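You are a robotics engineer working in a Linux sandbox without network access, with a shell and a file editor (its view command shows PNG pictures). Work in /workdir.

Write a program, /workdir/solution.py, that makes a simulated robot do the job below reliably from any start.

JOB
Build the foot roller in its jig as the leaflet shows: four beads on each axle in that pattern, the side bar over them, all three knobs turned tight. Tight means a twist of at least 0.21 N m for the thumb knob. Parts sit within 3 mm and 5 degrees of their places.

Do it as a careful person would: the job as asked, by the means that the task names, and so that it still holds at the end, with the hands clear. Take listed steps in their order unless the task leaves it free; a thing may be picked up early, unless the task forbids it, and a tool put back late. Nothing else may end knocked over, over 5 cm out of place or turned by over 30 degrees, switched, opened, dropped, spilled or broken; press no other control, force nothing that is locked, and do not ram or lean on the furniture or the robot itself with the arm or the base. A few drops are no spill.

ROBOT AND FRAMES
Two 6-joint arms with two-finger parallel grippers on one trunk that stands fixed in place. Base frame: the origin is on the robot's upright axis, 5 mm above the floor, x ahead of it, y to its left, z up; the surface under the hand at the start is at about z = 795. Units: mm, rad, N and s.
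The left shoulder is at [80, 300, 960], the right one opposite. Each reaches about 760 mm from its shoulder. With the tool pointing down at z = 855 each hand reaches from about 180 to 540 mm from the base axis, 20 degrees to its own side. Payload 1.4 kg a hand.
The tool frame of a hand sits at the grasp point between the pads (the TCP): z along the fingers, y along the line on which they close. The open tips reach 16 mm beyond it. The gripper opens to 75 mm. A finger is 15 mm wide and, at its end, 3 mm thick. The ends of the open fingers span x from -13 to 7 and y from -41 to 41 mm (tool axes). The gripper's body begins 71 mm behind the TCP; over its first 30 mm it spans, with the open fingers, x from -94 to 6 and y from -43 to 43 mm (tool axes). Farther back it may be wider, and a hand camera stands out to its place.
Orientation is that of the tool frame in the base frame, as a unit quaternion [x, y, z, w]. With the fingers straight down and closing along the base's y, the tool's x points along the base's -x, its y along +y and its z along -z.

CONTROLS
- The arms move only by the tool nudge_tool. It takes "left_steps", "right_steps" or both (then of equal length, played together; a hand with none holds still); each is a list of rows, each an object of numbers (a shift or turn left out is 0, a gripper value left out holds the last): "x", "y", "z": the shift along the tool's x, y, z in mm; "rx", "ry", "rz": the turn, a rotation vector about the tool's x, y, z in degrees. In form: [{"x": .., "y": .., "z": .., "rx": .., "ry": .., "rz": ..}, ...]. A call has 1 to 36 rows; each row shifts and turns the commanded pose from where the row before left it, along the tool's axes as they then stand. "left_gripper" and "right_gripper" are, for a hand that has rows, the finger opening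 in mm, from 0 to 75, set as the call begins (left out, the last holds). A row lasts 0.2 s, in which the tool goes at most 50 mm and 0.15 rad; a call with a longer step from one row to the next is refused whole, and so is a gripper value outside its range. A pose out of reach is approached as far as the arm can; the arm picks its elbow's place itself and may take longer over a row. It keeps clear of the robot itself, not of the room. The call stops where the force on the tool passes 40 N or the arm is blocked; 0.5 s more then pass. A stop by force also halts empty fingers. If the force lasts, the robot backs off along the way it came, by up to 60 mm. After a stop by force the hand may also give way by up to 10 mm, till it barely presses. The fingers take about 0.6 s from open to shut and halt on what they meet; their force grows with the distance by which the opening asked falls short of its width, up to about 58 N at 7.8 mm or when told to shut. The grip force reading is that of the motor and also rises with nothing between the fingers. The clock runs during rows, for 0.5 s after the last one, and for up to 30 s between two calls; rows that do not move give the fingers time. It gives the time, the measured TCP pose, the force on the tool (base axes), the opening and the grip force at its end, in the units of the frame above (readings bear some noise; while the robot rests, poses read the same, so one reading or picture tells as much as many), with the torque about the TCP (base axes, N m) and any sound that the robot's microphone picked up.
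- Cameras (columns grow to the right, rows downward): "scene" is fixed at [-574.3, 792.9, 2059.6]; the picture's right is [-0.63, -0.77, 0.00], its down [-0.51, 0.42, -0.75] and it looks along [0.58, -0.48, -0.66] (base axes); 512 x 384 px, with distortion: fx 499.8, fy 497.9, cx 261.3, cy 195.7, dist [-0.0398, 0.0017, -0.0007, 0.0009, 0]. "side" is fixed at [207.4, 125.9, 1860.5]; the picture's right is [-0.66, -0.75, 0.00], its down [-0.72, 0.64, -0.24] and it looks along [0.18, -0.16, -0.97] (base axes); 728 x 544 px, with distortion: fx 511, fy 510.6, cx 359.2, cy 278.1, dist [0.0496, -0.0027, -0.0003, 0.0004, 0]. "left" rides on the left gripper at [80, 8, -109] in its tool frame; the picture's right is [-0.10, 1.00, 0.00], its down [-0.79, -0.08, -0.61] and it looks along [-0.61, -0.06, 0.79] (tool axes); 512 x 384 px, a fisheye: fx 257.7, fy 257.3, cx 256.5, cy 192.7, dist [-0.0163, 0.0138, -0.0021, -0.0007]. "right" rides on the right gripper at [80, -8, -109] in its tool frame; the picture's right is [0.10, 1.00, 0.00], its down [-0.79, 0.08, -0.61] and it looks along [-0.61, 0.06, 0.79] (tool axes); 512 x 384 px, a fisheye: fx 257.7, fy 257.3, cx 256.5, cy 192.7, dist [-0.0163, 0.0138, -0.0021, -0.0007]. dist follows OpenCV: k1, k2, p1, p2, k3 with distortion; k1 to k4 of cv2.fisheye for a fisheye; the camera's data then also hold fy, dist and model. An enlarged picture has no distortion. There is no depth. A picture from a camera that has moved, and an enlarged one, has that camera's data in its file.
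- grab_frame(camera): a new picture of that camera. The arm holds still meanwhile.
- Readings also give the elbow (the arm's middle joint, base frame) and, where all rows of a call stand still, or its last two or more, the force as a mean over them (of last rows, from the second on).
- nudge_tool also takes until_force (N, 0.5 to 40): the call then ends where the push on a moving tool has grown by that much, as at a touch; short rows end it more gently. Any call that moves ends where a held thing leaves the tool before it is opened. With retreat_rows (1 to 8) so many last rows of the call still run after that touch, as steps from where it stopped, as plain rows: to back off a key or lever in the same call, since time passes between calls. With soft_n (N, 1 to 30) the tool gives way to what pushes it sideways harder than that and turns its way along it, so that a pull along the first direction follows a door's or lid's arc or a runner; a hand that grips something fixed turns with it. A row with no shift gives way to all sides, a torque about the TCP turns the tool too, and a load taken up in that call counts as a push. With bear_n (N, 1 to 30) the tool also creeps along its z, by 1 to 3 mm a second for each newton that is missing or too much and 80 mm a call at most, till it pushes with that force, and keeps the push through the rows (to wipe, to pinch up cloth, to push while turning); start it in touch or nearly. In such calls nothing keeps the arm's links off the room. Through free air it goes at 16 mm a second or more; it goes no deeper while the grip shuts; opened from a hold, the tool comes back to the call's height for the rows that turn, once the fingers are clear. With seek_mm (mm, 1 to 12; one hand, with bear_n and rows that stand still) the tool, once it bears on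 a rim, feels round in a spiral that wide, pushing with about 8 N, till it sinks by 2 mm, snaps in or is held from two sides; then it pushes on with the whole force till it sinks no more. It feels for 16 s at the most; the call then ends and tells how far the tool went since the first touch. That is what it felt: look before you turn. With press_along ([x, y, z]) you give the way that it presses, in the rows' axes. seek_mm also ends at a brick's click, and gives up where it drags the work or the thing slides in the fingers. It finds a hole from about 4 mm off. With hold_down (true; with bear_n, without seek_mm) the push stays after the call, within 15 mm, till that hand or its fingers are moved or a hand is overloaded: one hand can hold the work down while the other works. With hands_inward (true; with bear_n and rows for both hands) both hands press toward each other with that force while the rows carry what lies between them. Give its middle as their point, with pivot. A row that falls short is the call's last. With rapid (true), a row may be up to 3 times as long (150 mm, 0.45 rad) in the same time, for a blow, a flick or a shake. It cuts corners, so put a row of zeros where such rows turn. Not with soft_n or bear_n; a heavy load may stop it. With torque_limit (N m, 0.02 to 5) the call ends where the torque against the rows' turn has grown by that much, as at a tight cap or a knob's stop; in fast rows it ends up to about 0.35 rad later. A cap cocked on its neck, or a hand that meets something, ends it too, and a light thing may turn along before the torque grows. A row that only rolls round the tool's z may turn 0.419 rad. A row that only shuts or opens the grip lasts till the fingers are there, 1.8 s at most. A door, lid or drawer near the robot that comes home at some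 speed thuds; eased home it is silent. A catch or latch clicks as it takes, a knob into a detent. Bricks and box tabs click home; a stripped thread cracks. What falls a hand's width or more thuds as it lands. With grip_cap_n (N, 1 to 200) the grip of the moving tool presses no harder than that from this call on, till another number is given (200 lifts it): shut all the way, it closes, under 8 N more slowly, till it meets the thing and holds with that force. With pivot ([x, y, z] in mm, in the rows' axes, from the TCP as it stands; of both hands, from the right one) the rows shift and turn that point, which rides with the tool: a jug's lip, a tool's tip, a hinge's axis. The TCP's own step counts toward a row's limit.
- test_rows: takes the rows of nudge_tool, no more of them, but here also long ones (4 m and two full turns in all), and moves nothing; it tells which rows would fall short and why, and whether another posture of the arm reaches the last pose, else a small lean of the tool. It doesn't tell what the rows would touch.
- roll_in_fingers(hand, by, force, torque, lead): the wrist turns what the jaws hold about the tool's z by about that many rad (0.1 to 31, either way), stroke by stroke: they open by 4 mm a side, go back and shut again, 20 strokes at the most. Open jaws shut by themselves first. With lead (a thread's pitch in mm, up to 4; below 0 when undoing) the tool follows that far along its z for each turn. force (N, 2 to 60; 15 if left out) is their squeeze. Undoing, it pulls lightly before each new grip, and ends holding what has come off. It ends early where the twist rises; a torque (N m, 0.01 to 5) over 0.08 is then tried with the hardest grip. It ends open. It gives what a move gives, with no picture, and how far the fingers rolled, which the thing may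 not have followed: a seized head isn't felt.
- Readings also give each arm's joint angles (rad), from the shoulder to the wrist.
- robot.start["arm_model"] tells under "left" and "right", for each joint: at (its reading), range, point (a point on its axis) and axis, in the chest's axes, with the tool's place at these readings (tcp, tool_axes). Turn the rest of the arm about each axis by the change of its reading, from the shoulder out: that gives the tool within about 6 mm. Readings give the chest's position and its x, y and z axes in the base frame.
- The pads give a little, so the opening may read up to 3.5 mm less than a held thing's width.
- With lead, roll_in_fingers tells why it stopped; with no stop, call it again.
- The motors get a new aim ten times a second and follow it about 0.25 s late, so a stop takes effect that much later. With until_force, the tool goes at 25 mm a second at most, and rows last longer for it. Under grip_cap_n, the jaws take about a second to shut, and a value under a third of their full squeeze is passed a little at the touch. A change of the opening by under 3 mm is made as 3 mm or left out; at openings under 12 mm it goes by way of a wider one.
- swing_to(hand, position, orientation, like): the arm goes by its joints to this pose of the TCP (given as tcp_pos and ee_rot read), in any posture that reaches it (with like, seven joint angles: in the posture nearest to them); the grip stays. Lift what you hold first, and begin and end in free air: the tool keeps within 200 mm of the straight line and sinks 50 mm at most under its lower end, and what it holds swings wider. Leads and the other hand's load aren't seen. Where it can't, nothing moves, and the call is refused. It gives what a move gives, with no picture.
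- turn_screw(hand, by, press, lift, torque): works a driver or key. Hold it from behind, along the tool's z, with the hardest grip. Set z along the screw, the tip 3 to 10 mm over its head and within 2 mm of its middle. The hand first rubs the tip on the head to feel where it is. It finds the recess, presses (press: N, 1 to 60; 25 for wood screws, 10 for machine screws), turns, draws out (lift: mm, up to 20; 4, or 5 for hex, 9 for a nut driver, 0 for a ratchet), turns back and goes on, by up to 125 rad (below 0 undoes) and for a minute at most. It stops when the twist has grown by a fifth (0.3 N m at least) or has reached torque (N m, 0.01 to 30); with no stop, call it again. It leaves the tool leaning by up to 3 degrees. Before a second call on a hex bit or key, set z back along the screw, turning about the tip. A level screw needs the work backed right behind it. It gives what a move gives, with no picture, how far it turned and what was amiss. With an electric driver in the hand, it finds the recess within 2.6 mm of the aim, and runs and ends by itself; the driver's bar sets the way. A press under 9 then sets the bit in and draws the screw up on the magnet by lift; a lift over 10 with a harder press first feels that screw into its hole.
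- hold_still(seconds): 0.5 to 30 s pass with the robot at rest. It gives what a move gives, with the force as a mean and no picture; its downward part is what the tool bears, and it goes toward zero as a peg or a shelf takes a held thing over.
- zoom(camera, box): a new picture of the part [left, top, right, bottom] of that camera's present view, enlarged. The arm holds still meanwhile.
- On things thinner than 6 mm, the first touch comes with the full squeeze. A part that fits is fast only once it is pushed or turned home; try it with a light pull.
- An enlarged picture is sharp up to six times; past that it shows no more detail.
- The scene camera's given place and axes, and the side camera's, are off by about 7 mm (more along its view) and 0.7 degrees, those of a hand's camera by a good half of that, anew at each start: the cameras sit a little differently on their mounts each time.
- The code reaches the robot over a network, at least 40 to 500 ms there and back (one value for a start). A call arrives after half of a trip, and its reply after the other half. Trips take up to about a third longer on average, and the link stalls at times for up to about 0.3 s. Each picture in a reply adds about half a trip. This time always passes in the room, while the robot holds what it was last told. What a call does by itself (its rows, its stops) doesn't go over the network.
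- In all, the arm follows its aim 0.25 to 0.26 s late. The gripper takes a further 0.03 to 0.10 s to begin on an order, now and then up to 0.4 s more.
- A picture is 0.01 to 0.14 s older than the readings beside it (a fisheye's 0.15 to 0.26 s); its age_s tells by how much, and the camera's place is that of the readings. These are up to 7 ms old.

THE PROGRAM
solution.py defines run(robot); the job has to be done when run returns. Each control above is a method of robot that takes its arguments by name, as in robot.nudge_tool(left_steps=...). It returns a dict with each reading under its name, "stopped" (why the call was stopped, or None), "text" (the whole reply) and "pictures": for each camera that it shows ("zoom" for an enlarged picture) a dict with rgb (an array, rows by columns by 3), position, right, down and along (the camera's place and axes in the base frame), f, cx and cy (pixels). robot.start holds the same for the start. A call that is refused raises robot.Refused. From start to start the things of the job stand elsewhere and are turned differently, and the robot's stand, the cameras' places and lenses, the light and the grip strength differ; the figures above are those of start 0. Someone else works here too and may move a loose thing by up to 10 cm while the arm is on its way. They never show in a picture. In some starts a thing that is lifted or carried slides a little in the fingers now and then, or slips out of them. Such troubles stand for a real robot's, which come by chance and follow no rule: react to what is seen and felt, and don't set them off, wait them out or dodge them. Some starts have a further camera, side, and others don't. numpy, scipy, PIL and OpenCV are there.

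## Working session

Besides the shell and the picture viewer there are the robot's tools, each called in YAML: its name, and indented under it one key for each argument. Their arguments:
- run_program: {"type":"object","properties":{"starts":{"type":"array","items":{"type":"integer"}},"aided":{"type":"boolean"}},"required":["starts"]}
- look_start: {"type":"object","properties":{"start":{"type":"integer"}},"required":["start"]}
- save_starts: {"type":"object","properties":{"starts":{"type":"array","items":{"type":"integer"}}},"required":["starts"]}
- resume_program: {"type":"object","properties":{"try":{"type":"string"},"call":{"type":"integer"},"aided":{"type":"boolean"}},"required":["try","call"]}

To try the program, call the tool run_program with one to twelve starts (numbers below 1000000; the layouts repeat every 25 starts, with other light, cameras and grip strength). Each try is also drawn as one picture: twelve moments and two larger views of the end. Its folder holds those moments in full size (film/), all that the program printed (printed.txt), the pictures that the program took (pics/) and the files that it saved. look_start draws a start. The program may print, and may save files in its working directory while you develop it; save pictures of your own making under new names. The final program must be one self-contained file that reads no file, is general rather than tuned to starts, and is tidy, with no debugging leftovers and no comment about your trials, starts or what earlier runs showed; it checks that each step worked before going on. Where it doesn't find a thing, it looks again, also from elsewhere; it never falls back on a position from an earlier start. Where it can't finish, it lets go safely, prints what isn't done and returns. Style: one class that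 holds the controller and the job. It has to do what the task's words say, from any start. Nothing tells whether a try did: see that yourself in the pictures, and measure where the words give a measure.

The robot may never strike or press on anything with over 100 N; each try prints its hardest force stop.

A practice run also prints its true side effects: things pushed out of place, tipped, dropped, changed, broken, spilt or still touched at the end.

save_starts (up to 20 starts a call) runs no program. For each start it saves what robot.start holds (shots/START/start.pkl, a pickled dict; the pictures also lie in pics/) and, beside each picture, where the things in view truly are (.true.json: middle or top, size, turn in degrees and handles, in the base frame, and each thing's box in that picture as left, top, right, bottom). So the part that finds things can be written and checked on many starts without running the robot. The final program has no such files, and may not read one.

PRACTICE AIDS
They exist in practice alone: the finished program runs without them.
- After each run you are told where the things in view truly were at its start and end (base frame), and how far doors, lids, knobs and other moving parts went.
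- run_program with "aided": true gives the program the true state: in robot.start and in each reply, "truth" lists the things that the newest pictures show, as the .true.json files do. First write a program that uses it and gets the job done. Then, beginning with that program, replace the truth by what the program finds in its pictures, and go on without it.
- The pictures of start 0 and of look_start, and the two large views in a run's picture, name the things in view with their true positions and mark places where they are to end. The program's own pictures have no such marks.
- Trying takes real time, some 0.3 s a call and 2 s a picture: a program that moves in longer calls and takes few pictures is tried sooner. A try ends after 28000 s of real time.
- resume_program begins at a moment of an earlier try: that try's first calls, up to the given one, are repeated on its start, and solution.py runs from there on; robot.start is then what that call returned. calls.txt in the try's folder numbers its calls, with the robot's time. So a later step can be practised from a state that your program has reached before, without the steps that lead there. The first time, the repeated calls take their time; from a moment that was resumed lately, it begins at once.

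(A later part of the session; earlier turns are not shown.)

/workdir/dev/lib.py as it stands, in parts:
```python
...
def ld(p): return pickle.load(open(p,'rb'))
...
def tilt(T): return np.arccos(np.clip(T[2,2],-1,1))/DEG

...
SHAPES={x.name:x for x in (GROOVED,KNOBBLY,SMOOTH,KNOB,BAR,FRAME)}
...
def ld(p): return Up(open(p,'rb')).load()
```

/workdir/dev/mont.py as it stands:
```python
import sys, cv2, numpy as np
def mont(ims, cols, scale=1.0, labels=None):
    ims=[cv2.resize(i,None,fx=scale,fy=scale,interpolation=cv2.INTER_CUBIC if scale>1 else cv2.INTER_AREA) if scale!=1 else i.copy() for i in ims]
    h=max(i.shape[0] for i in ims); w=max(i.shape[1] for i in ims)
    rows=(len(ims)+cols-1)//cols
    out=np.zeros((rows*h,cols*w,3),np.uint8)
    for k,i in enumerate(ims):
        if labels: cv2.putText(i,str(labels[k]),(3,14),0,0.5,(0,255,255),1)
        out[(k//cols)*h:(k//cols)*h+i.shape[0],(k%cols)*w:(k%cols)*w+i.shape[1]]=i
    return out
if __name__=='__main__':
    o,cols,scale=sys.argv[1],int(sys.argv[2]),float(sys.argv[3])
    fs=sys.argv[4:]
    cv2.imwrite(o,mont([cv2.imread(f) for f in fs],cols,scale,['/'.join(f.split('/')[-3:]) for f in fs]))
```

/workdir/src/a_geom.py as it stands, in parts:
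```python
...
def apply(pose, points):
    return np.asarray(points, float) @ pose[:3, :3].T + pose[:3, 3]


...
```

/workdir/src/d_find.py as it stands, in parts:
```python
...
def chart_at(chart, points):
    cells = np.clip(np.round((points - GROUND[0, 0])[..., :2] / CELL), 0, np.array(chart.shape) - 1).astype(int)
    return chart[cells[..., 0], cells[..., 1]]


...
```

```bash
cd /workdir/dev && python3 - <<'E'
from lib import *
for r in ('010_start0','011_start1','011_start5','011_start8','011_start12','011_start23'):
    Fp,D,mat=ld(f'/workdir/runs/{r}/found.pkl')
    T={}
    for n,p,sc,t,to in D:
        low=apply(p,SHAPES[n].skin)[:,2].min()
        if t is None:
            if sc>.36: print('  F',n[:5],p[:3,3].round(),round(tilt(p)),round(sc,2),to,'low %.0f mat %.0f'%(low,chart_at(mat,p[:3,3])))
        else: T.setdefault(n[:5],[]).append(np.r_[to,low,chart_at(mat,p[:3,3])])
    print(r[9:],*[f'{k} {np.min(v,0)} {np.max(v,0)}\n' for k,v in sorted(T.items()) if k!='side '],end='')
E
```

```text
  F groov [ 486. -445.   31.] 45 0.39 [ 5.22 -0.38 -0.06] low 10 mat -109
  F groov [ 589. -403.   14.] 49 0.39 [4.65 0.25 0.54] low -7 mat -68
0 groov [  5.06   0.23   0.37   0.16 -15.66] [ 5.24  0.31  0.45  9.18 30.21]
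 knobb [ 4.79  1.16 -0.61  7.2  13.86] [ 5.03  1.24 -0.58  8.86 83.55]
 smoot [  4.37   0.38   0.2   -0.19 -55.73] [  4.4    0.38   0.21   0.12 -10.79]
 thumb [ 4.03  0.02 -0.04  6.81 10.33] [  4.32   0.02  -0.02   7.07 118.79]
1 groov [  4.97   0.29   0.4   -0.01 -14.2 ] [  5.27   0.37   0.51   8.67 133.73]
 knobb [ 4.77  1.2  -0.6   7.09 29.51] [  5.01   1.21  -0.51   8.04 143.12]
 smoot [4.31 0.42 0.23 7.46 8.93] [ 4.51  0.51  0.3   7.93 46.1 ]
 thumb [ 4.17  0.02 -0.06 -1.28 12.11] [ 4.2   0.09  0.01  7.68 61.67]
  F groov [ 586. -455.   29.] 44 0.49 [ 5.23 -0.34 -0.02] low 8 mat -112
  F smoot [415. -47.   8.] 53 0.39 [ 4.86  0.01 -0.03] low -14 mat 84
  F groov [ 578. -453.    4.] 40 0.38 [4.72 0.25 0.29] low -16 mat -110
  F side  [550. -44.  16.] 2 0.38 [5.11 0.3  0.46] low 7 mat 72
5 groov [  5.17   0.21   0.38  -0.93 -50.  ] [  5.41   0.3    0.46   9.07 132.  ]
 knobb [  4.9    1.02  -0.58  -0.31 -12.  ] [ 5.12  1.19 -0.48  8.07 88.  ]
 smoot [ 4.48  0.42  0.27  7.77 30.  ] [ 4.48  0.44  0.29  8.12 52.  ]
 thumb [ 4.26  0.02 -0.   -1.53 14.  ] [ 4.46  0.03  0.01  6.49 76.  ]
8 groov [  5.29   0.19   0.33   0.14 -13.32] [ 5.46  0.27  0.4   9.01 64.1 ]
 knobb [  5.13   0.77  -0.63  -1.06 -16.51] [  5.3    1.16  -0.44   8.22 134.79]
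 smoot [  4.6    0.41   0.21  -0.12 -12.29] [ 4.68  0.44  0.24  8.5  45.21]
 thumb [  4.25   0.01  -0.04  -6.44 -13.79] [  4.4    0.08  -0.     7.52 110.11]
  F side  [554.   7.  17.] 1 0.37 [5.2  0.27 0.44] low 8 mat 74
  F groov [ 563. -407.   25.] 50 0.36 [ 5.16 -0.35 -0.12] low 4 mat -109
12 groov [  5.19   0.19   0.37  -1.74 -33.4 ] [ 5.44  0.28  0.51  9.57 96.9 ]
 knobb [  5.11   0.98  -0.51  -1.4  -84.34] [  5.22   1.07  -0.44   7.4  133.65]
 smoot [   4.65    0.33    0.18   -1.57 -108.82] [  4.87   0.51   0.35  -0.17 -15.33]
 thumb [ 4.17  0.03 -0.01  4.32  4.11] [ 4.45  0.05  0.03  7.31 70.23]
  F groov [ 636. -443.   31.] 39 0.51 [ 5.17 -0.5  -0.08] low 10 mat -114
  F groov [ 634. -456.   -0.] 40 0.44 [4.79 0.25 0.27] low -21 mat -126
  F side  [572. -33.  17.] 1 0.38 [5.29 0.31 0.43] low 8 mat 74
23 groov [  5.14   0.24   0.39  -0.05 -36.78] [  5.39   0.31   0.46   9.29 134.23]
 knobb [  4.84   1.16  -0.58  -0.57 -17.09] [ 5.13  1.19 -0.55  8.01  2.52]
 smoot [ 4.39  0.38  0.23  8.22 28.14] [ 4.58  0.48  0.3   8.87 44.7 ]
 thumb [ 4.15  0.   -0.03  7.71  4.04] [  4.37   0.03  -0.01   8.4  106.25]
```

```bash
cd /workdir && ls . src dev && wc -l src/*.py dev/x_*.py && cat src/a_geom.py
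```

```text
.:
dev
pics
runs
shots
solution.py
src
start0
v

dev:
F0.pkl
F1.pkl
F12.pkl
F15.pkl
F18.pkl
F19.pkl
F20.pkl
F22.pkl
F23.pkl
F3.pkl
F5.pkl
F8.pkl
armfit.py
ba1.py
ba_006_start0.pkl
ba_006_start1.pkl
ba_006_start25.pkl
base.py
boxfit.py
cache
cal0.pkl
cal1.pkl
cam.py
d0.pkl
d1.pkl
d12.pkl
d15.pkl
d18.pkl
d19.pkl
d20.pkl
d22.pkl
d23.pkl
d3.pkl
d5.pkl
d8.pkl
f0.pkl
f1.pkl
f12.pkl
f15.pkl
f18.pkl
f19.pkl
f20.pkl
f22.pkl
f23.pkl
f3.pkl
f5.pkl
f8.pkl
lib.py
mk.sh
mont.py
ortho.py
prep.py
reach.py
resume.txt
sift1.py
stats.py
sv.py
t1.py
t10.py
t11.py
t12.py
t13.py
t14.py
t15.py
t16.py
t17.py
t2.py
t3.py
t4.py
t5.py
t6.py
t7.py
t8.py
t9.py
t_cal.py
t_cal2.py
tr0.pkl
tr1.pkl
tr12.pkl
tr15.pkl
tr18.pkl
tr19.pkl
tr20.pkl
tr22.pkl
tr23.pkl
tr3.pkl
tr5.pkl
tr8.pkl
views0.pkl
views1.pkl
w0.pkl
w1.pkl
w12.pkl
w15.pkl
w18.pkl
w19.pkl
w20.pkl
w22.pkl
w23.pkl
w3.pkl
w5.pkl
w8.pkl
x_a.py
x_b.py
x_c.py
x_d.py
x_dev.py
x_e.py
x_f.py
x_fric.py
x_survey.py

src:
a_geom.py
b_shapes.py
c_sight.py
d_find.py
e_plan.py
f_job.py
  384 src/a_geom.py
  109 src/b_shapes.py
  118 src/c_sight.py
  179 src/d_find.py
  154 src/e_plan.py
  166 src/f_job.py
   45 dev/x_a.py
   63 dev/x_b.py
   65 dev/x_c.py
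   29 dev/x_d.py
   58 dev/x_dev.py
   71 dev/x_e.py
   65 dev/x_f.py
   20 dev/x_fric.py
   14 dev/x_survey.py
 1540 total
"""Builds the foot roller in its jig: twelve beads, the side bar and three thumb knobs.

Lengths are in mm and angles in rad; poses are 4 x 4 matrices. Once the arms are calibrated,
heights count from the table top.
"""
from itertools import product
from types import SimpleNamespace as Record

import cv2
import numpy as np
from scipy import ndimage, sparse
from scipy.linalg import block_diag
from scipy.spatial.transform import Rotation

DEG = np.pi / 180
EX, EY, EZ = np.eye(3)


# ---------------------------------------------------------------- poses

def norm(v):
    return np.sqrt(np.sum(np.square(v), axis=-1))


def unit(v):
    return v / (norm(v)[..., None] + 1e-12)


def wrap(angle, period=2 * np.pi):
    return (angle + period / 2) % period - period / 2


def bearing(v):
    return np.arctan2(v[1], v[0])


def angle_between(a, b):
    return np.arccos(np.clip(unit(a) @ unit(b), -1, 1))


def rot(vector):
    return cv2.Rodrigues(np.asarray(vector, float))[0]


def rotvec(matrix):
    return Rotation.from_matrix(matrix).as_rotvec()


def skew(v):
    return np.cross(np.eye(3), np.asarray(v)[..., None, :])


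def rigid(turn=None, shift=(0, 0, 0)):
    pose = np.eye(4)
    if turn is not None:
        pose[:3, :3] = turn
    pose[:3, 3] = shift
    return pose


def inv(pose):
    return rigid(pose[:3, :3].T, -pose[:3, 3] @ pose[:3, :3])


def apply(pose, points):
    return np.asarray(points, float) @ pose[:3, :3].T + pose[:3, 3]


def shifted(pose, shift):
    return rigid(pose[:3, :3], pose[:3, 3] + shift)


def stepped(pose, step):
    """The pose turned about its own origin by step[:3] and shifted by step[3:], in base axes."""
    return rigid(rot(step[:3]) @ pose[:3, :3], pose[:3, 3] + step[3:])


def difference(pose, origin):
    """The step that leads from origin to pose."""
    return np.r_[rotvec(pose[:3, :3] @ origin[:3, :3].T), pose[:3, 3] - origin[:3, 3]]


def tool_turn(heading, lean):
    """Tool axes for fingers that lean out of the downward vertical toward a heading."""
    return rot(EZ * heading) @ rot(-EY * lean) @ np.diag([-1.0, 1.0, -1.0])


# ---------------------------------------------------------------- arms

LINK_WEIGHTS = np.array([13.7, 9.8, 4.4, 9.8])
JOINT_STIFFNESS = np.array([80, 80, 80, 10, 10, 10]) * 1000.0
# Expected size of an arm's faults. Rows: joint offsets, gear ratios, sag per N m, backlash,
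# the camera's seat (turn, shift) and the shoulder's seat (turn, shift).
FAULT_SPREAD = np.array([[0.02, 0.02, 0.02, 0.05, 0.05, 0.05],
                         [0.003] * 6,
                         [1e-6, 0.002, 0.002, 0.008, 0.008, 1e-6],
                         [0.003, 0.002, 0.001, 0.001, 0.003, 0.003],
                         [0.006, 0.006, 0.006, 4, 4, 4],
                         [0.002, 0.002, 0.002, 15, 15, 15]])


def make_arm(start, name):
    """Link lengths, joint ranges and the camera's seat, out of the robot's own description."""
    model = start["arm_model"][name]
    points, ranges = np.array(model["point"]), np.array(model["range"])
    forearm, yaw_axis = points[4] - points[3], np.array(model["axis"][5])
    wrist = points[5] + yaw_axis * (yaw_axis @ (points[4] - points[5]))
    arm = Record(
        name=name, side=np.sign(points[0][1]),
        base=np.r_[points[0][:2], points[1][2]] + np.round(start["chest position"], -1),
        lengths=(norm((points[1] - points[0])[:2]), norm(points[3] - points[1]), norm(forearm),
                 norm(wrist - points[4])),
        bend=model["at"][1] + model["at"][3] - np.arctan2(norm(forearm[:2]), forearm[2]),
        tip=np.array(model["tool_axes"]) @ (model["tcp"] - wrist),
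        limits=np.array([[-2.5, 2.5], ranges[1], ranges[3], ranges[4], ranges[5] - np.pi / 2, ranges[6]]),
        faults=np.zeros((6, 6)), level=np.eye(4), slack=np.zeros(6), command=read_pose(start, name),
        gap=start[name + "_finger_gap"], load=None)
    arm.mount = inv(arm.command) @ camera_pose(start["pictures"][name])
    arm.joints = arm.aim = solve_joints(arm, arm.command)
    arm.signs = np.sign(np.sum(np.delete(model["axis"], 2, axis=0) * chain(arm, arm.joints)[2], axis=1))
    return arm


def read_pose(reply, name):
    return rigid(Rotation.from_quat(reply[name + "_ee_rot"]).as_matrix(), reply[name + "_tcp_pos"])


def chain(arm, q):
    """The tool's pose, and a point and the direction of each joint's axis."""
    reach, upper, fore, link = arm.lengths
    yaw = rot(EZ * q[0])
    shoulder = arm.base + reach * yaw[:, 0]
    elbow = shoulder + upper * (yaw @ rot(EY * q[1]))[:, 2]
    knuckle = elbow + fore * (yaw @ rot(EY * (q[1] + q[2] - arm.bend)))[:, 2]
    pitch = yaw @ rot(EY * (q[1] + q[2] + q[3]))
    wrist = knuckle + link * pitch[:, 2]
    turn = pitch @ rot(EX * q[4]) @ rot(EZ * q[5])
    return (rigid(turn, wrist + turn @ arm.tip),
            np.array([arm.base, shoulder, elbow, knuckle, wrist, wrist]),
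            np.array([EZ, yaw[:, 1], yaw[:, 1], yaw[:, 1], pitch[:, 0], turn[:, 2]]))


def joint_effects(arm, q, point):
    """How each joint turns the tool and shifts a point that rides with it."""
    _, points, axes = chain(arm, q)
    return np.c_[axes, np.cross(axes, point - points)].T


def read_joints(arm, reply):
    """The joint angles that agree best with both the joint readings and the pose reading."""
    q = arm.signs * (np.delete(reply[arm.name + "_joint angles"], 2) - [0, 0, 0, 0, np.pi / 2, 0])
    pose, weight = chain(arm, q)[0], np.array([0.6] * 3 + [0.005] * 3)
    rows = weight[:, None] * joint_effects(arm, q, pose[:3, 3])
    miss = weight * difference(read_pose(reply, arm.name), pose)
    return q + np.linalg.solve(rows.T @ rows + np.eye(6), rows.T @ miss)


def solve_joints(arm, pose, margin=0.0):
    """The joint angles for a tool pose, or None if they are not that far inside their ranges."""
    reach, upper, fore, link = arm.lengths
    wrist = apply(pose, -arm.tip) - arm.base
    yaw = bearing(wrist)
    turn = rot(-EZ * yaw) @ pose[:3, :3]
    swing = -np.arcsin(np.clip(turn[1, 2], -1, 1))
    pitch = np.arctan2(turn[0, 2], turn[2, 2]) % (2 * np.pi)
    roll = bearing((rot(-EX * swing) @ rot(-EY * pitch) @ turn)[:, 0])
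    out, up = norm(wrist[:2]) - reach - link * np.sin(pitch), wrist[2] - link * np.cos(pitch)
    fold = (out ** 2 + up ** 2 - upper ** 2 - fore ** 2) / (2 * upper * fore)
    if margin and abs(fold) > np.cos(0.2 + 2 * margin):
        return None
    elbow = np.arccos(np.clip(fold, -1, 1))
    shoulder = np.arctan2(out, up) - np.arctan2(fore * np.sin(elbow), upper + fore * np.cos(elbow))
    q = np.array([yaw, shoulder, elbow + arm.bend, pitch - shoulder - elbow - arm.bend, swing, roll])
    return within_limits(arm, q, margin)


def within_limits(arm, q, margin):
    inside = np.all(q > arm.limits[:, 0] + margin) and np.all(q < arm.limits[:, 1] - margin)
    return q if inside or not margin else None


def fault_terms(arm, q, slack):
    """What each joint's offset, gear ratio, sag and backlash are multiplied by in this posture."""
    pose, points, axes = chain(arm, q)
    centres = np.vstack([(points[1:4] + points[2:5]) / 2, points[4] + 70 * pose[:3, 2]])
    load = np.zeros(6)
    for j in range(1, 5):
        moment = LINK_WEIGHTS[j - 1:] @ (centres[j - 1:] - points[j]) / 1000
        load[j] = moment[0] * axes[j][1] - moment[1] * axes[j][0]
    return np.array([np.ones(6), q, load, -slack])


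def friction(arm, q):
    """How far each joint trails its aim: the part that stays, and the part that opposes its motion."""
    load = abs(fault_terms(arm, q, arm.slack)[2])
    return (([0, -2, -15, -2, 0, 0] + q * [0, 0, 8, 4, 1, 0]) / 1000,
            ([5, 6, 3, 7, 11, 9.6] + load * [0, 1.7, 2, 9, 5, 0]) / 1000)


def aim_for(arm, q, way, press=0.0):
    """The aim that brings the joints to q, as each moves its way (-1 to 1) and the tool presses down."""
    stays, opposes = friction(arm, q)
    tool = chain(arm, q)[0]
    torque = -press * joint_effects(arm, q, tool[:3, 3])[5]
    if arm.load:
        torque += arm.load.shape.weight * joint_effects(arm, q, (tool @ arm.load.pose)[:3, 3])[5]
    return q + stays + opposes * way + torque / JOINT_STIFFNESS


def true_joints(arm, q, slack):
    return q + np.sum(arm.faults[:4] * fault_terms(arm, q, slack), axis=0)


def shoulder_seat(arm):
    home = rigid(shift=arm.base)
    return arm.level @ stepped(home, arm.faults[5]) @ inv(home)


def true_pose(arm, q, slack):
    """Where the tool really is when the motors read q."""
    return shoulder_seat(arm) @ chain(arm, true_joints(arm, q, slack))[0]


def tool_pose(arm):
    return true_pose(arm, arm.joints, arm.slack)


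def motor_joints(arm, pose, slack=np.zeros(6), margin=0.03):
    """What the motors have to read for the tool really to be at a pose; None if out of reach."""
    goal = solve_joints(arm, inv(shoulder_seat(arm)) @ pose, margin)
    if goal is None:
        return None
    q = goal - arm.faults[0]
    return within_limits(arm, q + goal - true_joints(arm, q, slack), margin)


def camera_seat(arm):
    return stepped(arm.mount, arm.faults[4])


# ---------------------------------------------------------------- cameras

def camera_pose(picture):
    u, _, vt = np.linalg.svd(np.column_stack([picture["right"], picture["down"], picture["along"]]))
    return rigid(u @ vt, picture["position"])


def make_view(picture, arm):
    """A hand camera's picture together with the pose that the arm's model gives it."""
    return Record(rgb=picture["rgb"], hand=arm.name, joints=arm.joints, slack=arm.slack, gap=arm.gap,
                  pose=tool_pose(arm) @ camera_seat(arm),
                  focal=np.array([picture["f"], picture.get("fy", picture["f"])]),
                  centre=np.array([picture["cx"], picture["cy"]]) - 0.5,
                  fisheye=np.r_[picture["dist"][::-1], 1] if picture.get("model") == "fisheye" else None)


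def project(view, points):
    local = (np.asarray(points, float) - view.pose[:3, 3]) @ view.pose[:3, :3]
    if view.fisheye is None:
        scale = 1 / np.maximum(local[..., 2], 1e-3)
    else:
        radius = norm(local[..., :2]) + 1e-9
        angle = np.arctan2(radius, local[..., 2])
        scale = angle * np.polyval(view.fisheye, np.minimum(angle, 1.5) ** 2) / radius
    return local[..., :2] * scale[..., None] * view.focal + view.centre


def sight_lines(view, pixels):
    """Unit vectors through pixels, in the camera's axes."""
    flat = (np.asarray(pixels, float) - view.centre) / view.focal
    if view.fisheye is None:
        return unit(np.concatenate([flat, np.ones_like(flat[..., :1])], axis=-1))
    angle = radius = norm(flat)[..., None] + 1e-9
    for _ in range(6):
        angle = radius / np.polyval(view.fisheye, angle ** 2)
    return np.concatenate([flat * np.sin(angle) / radius, np.cos(angle)], axis=-1)


# ---------------------------------------------------------------- calibration

def track_features(views):
    """Spots seen in three or more views: each sighting's view, spot and line of sight."""
    sift = cv2.SIFT_create(contrastThreshold=0.015, enable_precise_upscale=True)
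    lines, marks = [], []
    for view in views:
        grey = cv2.cvtColor(view.rgb, cv2.COLOR_RGB2GRAY)
        keys, words = sift.detectAndCompute(grey, cv2.erode(view.open, np.ones((11, 11))))
        small = np.array([key.size < 14 for key in keys])
        lines.append(sight_lines(view, np.array([key.pt for key in keys])[small]))
        marks.append(np.sqrt(words[small] / words[small].sum(axis=1, keepdims=True)))
    first = np.r_[0, np.cumsum([len(line) for line in lines])]
    links = []
    for i, j in zip(*np.triu_indices(len(views), 1)):
        alike = marks[i] @ marks[j].T
        best, likest, mutual = alike.argmax(axis=1), alike.max(axis=1), alike.max(axis=0)
        alike[np.arange(len(best)), best] = 0
        a = np.flatnonzero((1 - likest < 0.64 * (1 - alike.max(axis=1))) & (mutual[best] == likest))
        if len(a) < 18:
            continue
        here, there = lines[i][a], lines[j][best[a]]
        _, agree = cv2.findEssentialMat(here[:, :2] / here[:, 2:], there[:, :2] / there[:, 2:], np.eye(3),
                                        cv2.USAC_ACCURATE, 0.999, 0.005)
        if agree is not None and agree.sum() >= 16:
            links.append(np.c_[first[i] + a, first[j] + best[a]][agree.ravel() > 0])
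    links = np.concatenate(links)
    graph = sparse.coo_matrix((np.ones(len(links)), links.T), (first[-1], first[-1]))
    spot = sparse.csgraph.connected_components(graph, directed=False)[1]
    keep = np.bincount(spot)[spot] >= 3
    return (np.repeat(np.arange(len(views)), np.diff(first))[keep],
            np.unique(spot[keep], return_inverse=True)[1], np.concatenate(lines)[keep])


def fault_effects(arm, view):
    """The camera pose that the model gives for a view, and how each fault would move it."""
    tool = true_pose(arm, view.joints, view.slack)
    camera = tool @ camera_seat(arm)
    by_joint = joint_effects(arm, true_joints(arm, view.joints, view.slack), camera[:3, 3] - arm.faults[5, 3:])
    by_shoulder = np.eye(6)
    by_shoulder[3:, :3] = -skew(camera[:3, 3] - arm.base)
    blocks = [by_joint * term for term in fault_terms(arm, view.joints, view.slack)]
    return camera, np.hstack(blocks + [block_diag(tool[:3, :3], tool[:3, :3]), by_shoulder])


def calibrate(arms, views):
    """Bundle adjustment of the arms' faults and the views' poses; gives the well-placed spots."""
    seen_in, spot, lines = track_features(views)
    n, count = len(views), spot.max() + 1
    scatter = np.array([0.002] * 3 + [0.6] * 3)

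    def gathered(shape, index, values):
        total = np.zeros(shape + values.shape[1:])
        np.add.at(total, index, values)
        return total

    for k, tolerance in enumerate(np.repeat([0.06, 0.03, 0.015, 0.008, 0.004, 0.002], 3)):
        poses = np.array([view.pose for view in views])[seen_in]
        eyes, rays = poses[:, :3, 3], np.einsum("nij,nj->ni", poses[:, :3, :3], lines)
        if k in (0, 2, 4, 7):
            across = np.eye(3) - 0.9999 * rays[:, :, None] * rays[:, None, :]
            spots = np.linalg.solve(gathered((count,), spot, across),
                                    gathered((count,), spot, across @ (eyes + 500 * rays)[..., None]))[..., 0]
        distance, toward = norm(spots[spot] - eyes), unit(spots[spot] - eyes)
        miss = norm(toward - rays)
        weight = (2 * (distance > 80) / np.hypot(tolerance, miss))[:, None, None]
        error = weight * (toward - rays)[..., None]
        by_spot = weight * (np.eye(3) - toward[:, :, None] * toward[:, None, :]) / distance[:, None, None]
        by_view = np.concatenate([weight * skew(rays), -by_spot], axis=2).transpose(0, 2, 1)
        spread = np.linalg.inv(gathered((count,), spot, by_spot @ by_spot) + 1e-5 * np.eye(3))
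        pull = gathered((count,), spot, by_spot @ error)
        mixed = gathered((count, n), (spot, seen_in), by_view @ by_spot).reshape(count, 6 * n, 3)
        reduced = mixed @ spread
        prior = np.tile(FAULT_SPREAD.ravel() ** -2, len(arms))
        matrix = block_diag(block_diag(*gathered((n,), seen_in, by_view @ by_view.transpose(0, 2, 1)))
                            - np.tensordot(reduced, mixed, ([0, 2], [0, 2])), np.diag(prior))
        slope = np.r_[gathered((n,), seen_in, by_view @ error).ravel() - (reduced @ pull).sum(axis=0)[:, 0],
                      prior * np.ravel([arm.faults for arm in arms])]
        for i, view in enumerate(views):
            a = [arm.name for arm in arms].index(view.hand)
            modelled, effects = fault_effects(arms[a], view)
            columns = np.r_[6 * i + np.arange(6), 6 * n + 36 * a + np.arange(36)]
            rows = np.c_[np.eye(6), -effects] / scatter[:, None]
            matrix[np.ix_(columns, columns)] += rows.T @ rows
            slope[columns] += rows.T @ (difference(view.pose, modelled) / scatter)
        step = -np.linalg.solve(matrix, slope)
        spots -= (spread @ (pull + (step[:6 * n] @ mixed)[..., None]))[..., 0]
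        for view, change in zip(views, step.reshape(-1, 6)):
            view.pose = stepped(view.pose, change)
        for arm, change in zip(arms, step[6 * n:].reshape(-1, 6, 6)):
            arm.faults = arm.faults + change
    sure = (np.bincount(spot, miss < 0.004) >= 3) & (np.trace(spread, axis1=1, axis2=2) < 9)
    return spots[sure], np.median(miss)


def table_frame(spots, height):
    """The transform that puts the plane of the table's spots, near that height, at z = 0."""
    spots = spots[abs(spots[:, 2] - height) < 45]
    terms = np.c_[spots[:, :2], np.ones(len(spots))]
    trios = np.random.default_rng(0).integers(len(spots), size=(600, 3))
    planes = (np.linalg.pinv(terms[trios]) @ spots[trios, 2:])[..., 0]
    plane = max(planes[norm(planes[:, :2]) < 0.04], key=lambda p: np.sum(abs(terms @ p - spots[:, 2]) < 1.5))
    for _ in range(8):
        weight = 1 / (1 + ((terms @ plane - spots[:, 2]) / 2) ** 2)
        plane = np.linalg.lstsq(terms * weight[:, None], spots[:, 2] * weight)[0]
    return rigid(rot([-plane[1], plane[0], 0])) @ rigid(shift=-plane[2] * EZ)
```

```bash
cd /workdir && cat src/b_shapes.py src/c_sight.py
```

```text
# ---------------------------------------------------------------- shapes

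def swept(profile, creases=(), core=(0, 0), at=(0, 0, 0), sides=40, grain=3):
    """Edge pieces of a (radius, height) profile that runs from the top down, round a rectangular core.

    Each row holds a piece's middle, its direction, the normals of its two faces and whether it is a crease.
    """
    rings, sharp = [profile[0]], [False]
    for i, (a, b) in enumerate(zip(profile, profile[1:]), 1):
        pieces = int(abs(a[1] - b[1]) // grain) + 1
        rings += list(np.linspace(a, b, pieces + 1)[1:])
        sharp += [False] * (pieces - 1) + [i in creases]
    angles = (np.arange(sides + 1) + 0.5) * 2 * np.pi / sides
    outward = np.c_[np.cos(angles), np.sin(angles), 0 * angles]
    path = np.c_[np.sign(outward) * [*core, 0] + at, outward]
    path = np.vstack([np.linspace(a, b, int(norm(a - b) // 5) + 1, endpoint=False) for a, b in zip(path, path[1:])])
    corners = np.array([path[:, :3] + max(r, 0.01) * path[:, 3:] + h * EZ for r, h in rings])
    around, down = np.roll(corners, -1, axis=1) - corners, np.diff(corners, axis=0)
    faces = unit(np.cross(down, around[1:] + around[:-1]))
    marks = np.array(sharp)[:, None, None] + 0 * corners[..., :1]
    level = np.dstack([(corners + around / 2)[1:-1], unit(around[1:-1]), faces[:-1], faces[1:], marks[1:-1]])
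    upright = np.dstack([corners[:-1] + down / 2, -unit(down), np.roll(faces, 1, axis=1), faces, 0 * marks[1:]])
    edges = np.vstack([level.reshape(-1, 13), upright.reshape(-1, 13)])
    convex = np.sum(np.cross(edges[:, 6:9], edges[:, 9:12]) * edges[:, 3:6], axis=1) > 0.02
    return edges[convex | (edges[:, 12] > 0)]


def mirrored(profile):
    return profile + [(r, -h) for r, h in profile[::-1]]


def make_shape(name, edges, blocks, **more):
    """Blocks are rounded slabs that fill the shape: x, bottom, top, radius and half the core's sides."""
    skin = [swept([(0, top), (r / 2, top), (r, top), (r, low), (0, low)], (1,), core, x * EX, 16)[:, :3]
            for x, low, top, r, *core in blocks]
    return Record(name=name, edges=np.random.default_rng(0).permutation(np.vstack(edges)),
                  blocks=np.array(blocks, float), skin=np.vstack(skin), **more)


def make_bead(name, shoulder, creases):
    profile = mirrored([(6.6, 9), (6.6, 12.2), (7.4, 13)] + shoulder)
    creases = [i for crease in creases for i in (crease, len(profile) - 1 - crease)]
    return make_shape(name, [swept(profile, creases)], [(0, -13, 13, 17, 0, 0), (0, -9, 9, 21, 0, 0)],
                      width=42, foot=13, waist=0, leeway=9, squeeze=30, weight=0.2, flip=180)


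AXLES = (-60, 0, 60)
SLAB_CORE = (83, 15.5)
SHOULDER, STUD_TOP = 106, 130
GROOVED = make_bead("grooved bead", [(17.7, 13), (20.8, 10.3)], (1, 3))
KNOBBLY = make_bead("knobbly bead", [(17.5, 13), (19.5, 11), (20.3, 8)], (1,))
SMOOTH = make_bead("smooth bead", [(16, 13), (18.5, 12.3), (20.3, 10.5), (21, 8)], (1,))
KNOB = make_shape("thumb knob",
                  [swept([(0, 11.5), (13.2, 11.5), (14.4, 10.3), (14.4, 1.2), (8.5, 1.2)]),
                   swept([(8.5, 1.2), (8.5, -11.2), (0, -11.2)], grain=0.7)],
                  [(0, 1, 11.5, 14.5, 0, 0), (0, -11.5, 2, 8.5, 0, 0)],
                  width=29, foot=11.5, waist=6, leeway=4, squeeze=20, weight=0.1, flip=360)
BAR = make_shape("side bar",
                 [swept(mirrored([(0, 8), (12, 8)]), (1, 2), SLAB_CORE, sides=24)]
                 + [swept([(3.8, -8), (3.3, -7.5), (3.3, 7.5), (3.8, 8)], (1, 2), at=x * EX, sides=24) for x in AXLES],
                 [(0, -8, 8, 12, *SLAB_CORE)], width=55, foot=8, waist=1, leeway=5, squeeze=55, weight=1.0, flip=360)
STUD = [(0, STUD_TOP), (1.9, STUD_TOP), (2.8, STUD_TOP - 0.9), (2.8, SHOULDER)]
FRAME = make_shape("frame",
                   [swept(STUD, at=x * EX, sides=24, grain=0.7) for x in AXLES]
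                   + [swept([(2.8, SHOULDER), (5, SHOULDER), (5.9, SHOULDER - 1), (5.9, 0)], at=x * EX, sides=24)
                      for x in AXLES] + [swept([(0, 0), (12, 0), (12, -1)], (1,), SLAB_CORE, sides=24)],
                   [(0, -16, 0, 2, 106, 38)] + [(x, 0, SHOULDER, 6, 0, 0) for x in AXLES]
                   + [(x, SHOULDER, STUD_TOP, 3, 0, 0) for x in AXLES])


def thing_distance(thing, points):
    """Roughly how far points lie outside a thing; negative inside."""
    x, y, z = apply(inv(thing.pose), points).T
    return np.min([np.maximum(np.hypot(np.maximum(abs(x - at) - long, 0), np.maximum(abs(y) - wide, 0)) - r,
                              np.maximum(low - z, z - top))
                   for at, low, top, r, long, wide in thing.shape.blocks], axis=0).T


def finger_distance(points, gap):
    """Roughly how far points, in tool axes, lie outside the fingers."""
    x, y, z = points.T
    beyond = abs(y) - gap / 2
    thickness = np.interp(z, [-50, -20, 0, 14], [25, 10, 5, 3])
    slope = np.interp(x, [-94, -75, -55, -37, -5], [-56, -50, -38, -20, 15])
    return np.max([-beyond, beyond - thickness, x - 6, -94 - x, 0.75 * (z - slope), -66 - z], axis=0).T


# Boxes (least and greatest corner, tool axes) round the palm, the wrist, the camera's stalk and the camera.
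HAND_BOXES = np.array([[[-95, -48, -92], [6, 48, -64]], [[-94, -34, -205], [-12, 34, -92]],
                       [[-12, -13, -127], [70, 13, -116]], [[66, -19, -136], [95, 19, -107]]])
HAND_SKIN = np.vstack([list(product(*np.linspace(*box, 4).T)) for box in HAND_BOXES]
                      + [list(product((-15, 6), (-30, 0, 30), (-40, -13, 14)))])
# Points that fence off an arm's pedestal and the beam under it, counted from the pedestal's foot.
PEDESTAL = np.array([(80 * np.cos(a), 80 * np.sin(a), z) for a in np.arange(-1.6, 1.7, 0.2) for z in range(0, 200, 20)]
                    + list(product((60, 80, 100), range(-300, 300, 20), (20, 40, 60))))


def body_distance(points):
    """How far points, in tool axes, lie outside the rest of the hand."""
    return np.min([np.maximum(low - points, points - high).max(axis=-1) for low, high in HAND_BOXES], axis=0)


def hand_outline(gap):
    """The points of the hand that can come lowest, in tool axes."""
    tips = [(x, side * (gap / 2 + y), 14) for x in (-6, 6) for y in (0, 3) for side in (-1, 1)]
    return np.vstack([tips] + [list(product(*box.T)) for box in HAND_BOXES[:2]]
                     + [(80 + 15 * np.cos(a), y, -121 + 15 * np.sin(a)) for a in (0, np.pi / 2) for y in (-19, 19)])


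# ---------------------------------------------------------------- fitting shapes to pictures

# How far a view's pose is usually off (turn, shift) once the arm is calibrated.
VIEW_SPREAD = np.array([0.003, 0.003, 0.003, 1.5, 1.5, 1.5])


def sample(image, pixels):
    flat = pixels.reshape(len(pixels), -1, 2).astype(np.float32)
    values = cv2.remap(image, flat, None, cv2.INTER_LINEAR, borderMode=cv2.BORDER_REPLICATE)
    return values.reshape(pixels.shape[:-1] + image.shape[2:])


def tones_of(rgb, blur):
    """Log brightness, and the log ratios of red to green and of green to blue."""
    logs = np.log(cv2.GaussianBlur(rgb.astype(np.float32), (0, 0), blur) + 20)
    return logs @ np.float32([[0.3, 1.5, 0], [0.5, -1.5, 1.5], [0.2, 0, -1.5]])


def mask_hand(view, seat, margin):
    """Marks the part of a wide view that neither the lens's rim nor its own hand covers."""
    pixels = np.mgrid[1.5:view.rgb.shape[1]:4, 1.5:view.rgb.shape[0]:4].T
    rays = apply(seat, sight_lines(view, pixels)[:, :, None] * np.arange(70, 200, 4)[:, None])
    clear = np.minimum(finger_distance(rays, view.gap), body_distance(rays)).min(axis=2) > margin
    clear &= norm(pixels - view.centre) < 1.03 * view.focal[0]
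    view.open = np.pad(np.kron(clear[1:-1, 1:-1], np.ones((4, 4))), 4).astype(np.uint8)


def visible_edges(thing, view, others, most):
    """Points on the thing's outline and creases that the view shows, and their directions; in its own axes."""
    edges, eye = thing.shape.edges, apply(inv(thing.pose), view.pose[:3, 3])
    one, two = (np.sum((eye - edges[:, :3]) * edges[:, k:k + 3], axis=1) > 0 for k in (6, 9))
    edges = edges[(one != two) | (one & (edges[:, 12] > 0))]
    edges = edges[sample(view.open, project(view, apply(thing.pose, edges[:, :3]))) > 0][:most]
    points = apply(thing.pose, edges[:, :3])
    sight = (view.pose[:3, 3] - points)[:, None]
    rays = points[:, None] + unit(sight) * np.minimum(np.linspace(1.6, 11, 30) ** 2, norm(sight) - 25)[..., None]
    shown = thing_distance(thing, rays[:, :14]).min(axis=1) > -0.7
    for other in others:
        if other is not thing and norm(other.pose[:3, 3] - thing.pose[:3, 3]) < 200:
            shown &= thing_distance(other, rays).min(axis=1) > 0.7
    for tool, gap in view.hands:
        if norm(tool[:3, 3] - thing.pose[:3, 3]) < 220:
            local = apply(inv(tool), rays)
            shown &= np.minimum(finger_distance(local, gap), body_distance(local)).min(axis=1) > 1.2
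    return edges[shown, :3], edges[shown, 3:6]


def edge_profiles(view, pose, edges, reach):
    """Across each edge: its point and direction, the offsets tried, and how much each looks like that edge."""
    points, along = apply(pose, edges[0]), edges[1] @ pose[:3, :3].T
    sight = unit(points - view.pose[:3, 3])
    across = unit(np.cross(along, sight))
    pixels, aside, onward = project(view, np.array([points, points + across, points + np.cross(sight, across)]))
    step = max(1 / np.median(norm(aside - pixels)), reach / 9)
    count = max(int(reach / step), 2) + 2
    offsets = np.arange(-count, count + 1) * step
    grid = (pixels[:, None, None] + (aside - pixels)[:, None, None] * offsets[:, None, None]
            + (onward - pixels)[:, None, None] * step * np.array([-1, 0, 1])[:, None])
    tones = sample(view.tones, grid)
    change = norm((tones[:, 2:] - tones[:, :-2]).mean(axis=2))
    stray = norm(ndimage.uniform_filter1d(tones[:, :, 2] - tones[:, :, 0], 3, axis=1))[:, 1:-1]
    return points, across, offsets[1:-1], change, (change ** 2 - stray ** 2) / (change ** 2 + stray ** 2 + 0.002)


def edge_misses(view, pose, edges, reach):
    """For each edge point: itself, the way across, how far off the picture's edge is, the tolerance and the merit."""
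    points, across, offsets, change, likeness = edge_profiles(view, pose, edges, reach)
    before, here, after = change[:, :-2], change[:, 1:-1], change[:, 2:]
    merit = np.maximum(likeness[:, 1:-1], 0) * (here >= before) * (here > after)
    rank = merit * np.sqrt(here) * np.exp(-1.5 * (offsets[1:-1] / offsets[-1]) ** 2)
    best = np.arange(len(points)), rank.argmax(axis=1)
    fraction = 0.5 * (after - before)[best] / np.maximum((2 * here - before - after)[best], 1e-6)
    misses = offsets[best[1] + 1] + np.clip(fraction, -1, 1) * (offsets[1] - offsets[0])
    return points, across, misses, np.full(len(points), 0.3 * offsets[-1]), merit[best]


def fit(thing, views, spread, reaches=(5, 4, 3, 2, 1.5, 1, 0.7), others=(), axes=np.eye(3), most=300, anchors=()):
    """Moves a thing so that its edges fall on those in the views.

    Spread tells how far it may be off (turn, shift) in the given axes. Anchors are things whose places
    count as known, so that they show how far each view is off. The result's score, up to 1, tells how much
    of its outline the pictures bear out.
    """
    found = Record(shape=thing.shape, pose=thing.pose, score=0.0)
    scale = block_diag(axes, axes) / np.asarray(spread)
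    prior = block_diag(scale @ scale.T, *[np.diag(VIEW_SPREAD ** -2)] * (len(views) if anchors else 0))
    state, middle = np.zeros(len(prior)), rigid(shift=thing.pose[:3, 3])
    for k, reach in enumerate(reaches):
        if k % 2 == 0:
            outlines = [(i, each, visible_edges(each, view, [found, *others], most))
                        for i, view in enumerate(views) for each in (found, *anchors)]
        parts = []
        for i, each, edges in outlines:
            if len(edges[0]) < 5:
                continue
            columns = slice(6 * i + 6, 6 * i + 12)
            pose = stepped(middle, state[columns]) @ inv(middle) @ each.pose if anchors else each.pose
            points, across, *more = edge_misses(views[i], pose, edges, reach)
            rows = np.zeros((len(points), len(prior)))
            if anchors:
                rows[:, columns] = np.c_[np.cross(points - middle[:3, 3], across), across]
            if each is found:
                rows[:, :6] = np.c_[np.cross(points - pose[:3, 3], across), across]
            parts.append((rows, *more, np.full(len(points), each is found)))
        if not parts:
            return Record(shape=thing.shape, pose=thing.pose, score=0.0)
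        rows, misses, widths, merits, own = map(np.concatenate, zip(*parts))
        step = np.zeros(len(prior))
        for slack in (3, 1.5, 1):
            agreement = merits / (1 + ((misses - rows @ step) / (slack * widths)) ** 2)
            weighted = rows.T * 0.2 * agreement / widths ** 2
            step = np.linalg.solve(weighted @ rows + prior, weighted @ misses - prior @ state)
        found.pose, found.score = stepped(found.pose, step[:6]), agreement[own].sum() / (own.sum() + 10)
        state = np.r_[difference(found.pose, thing.pose), (state + step)[6:]]
        found.state = state
    return found
```

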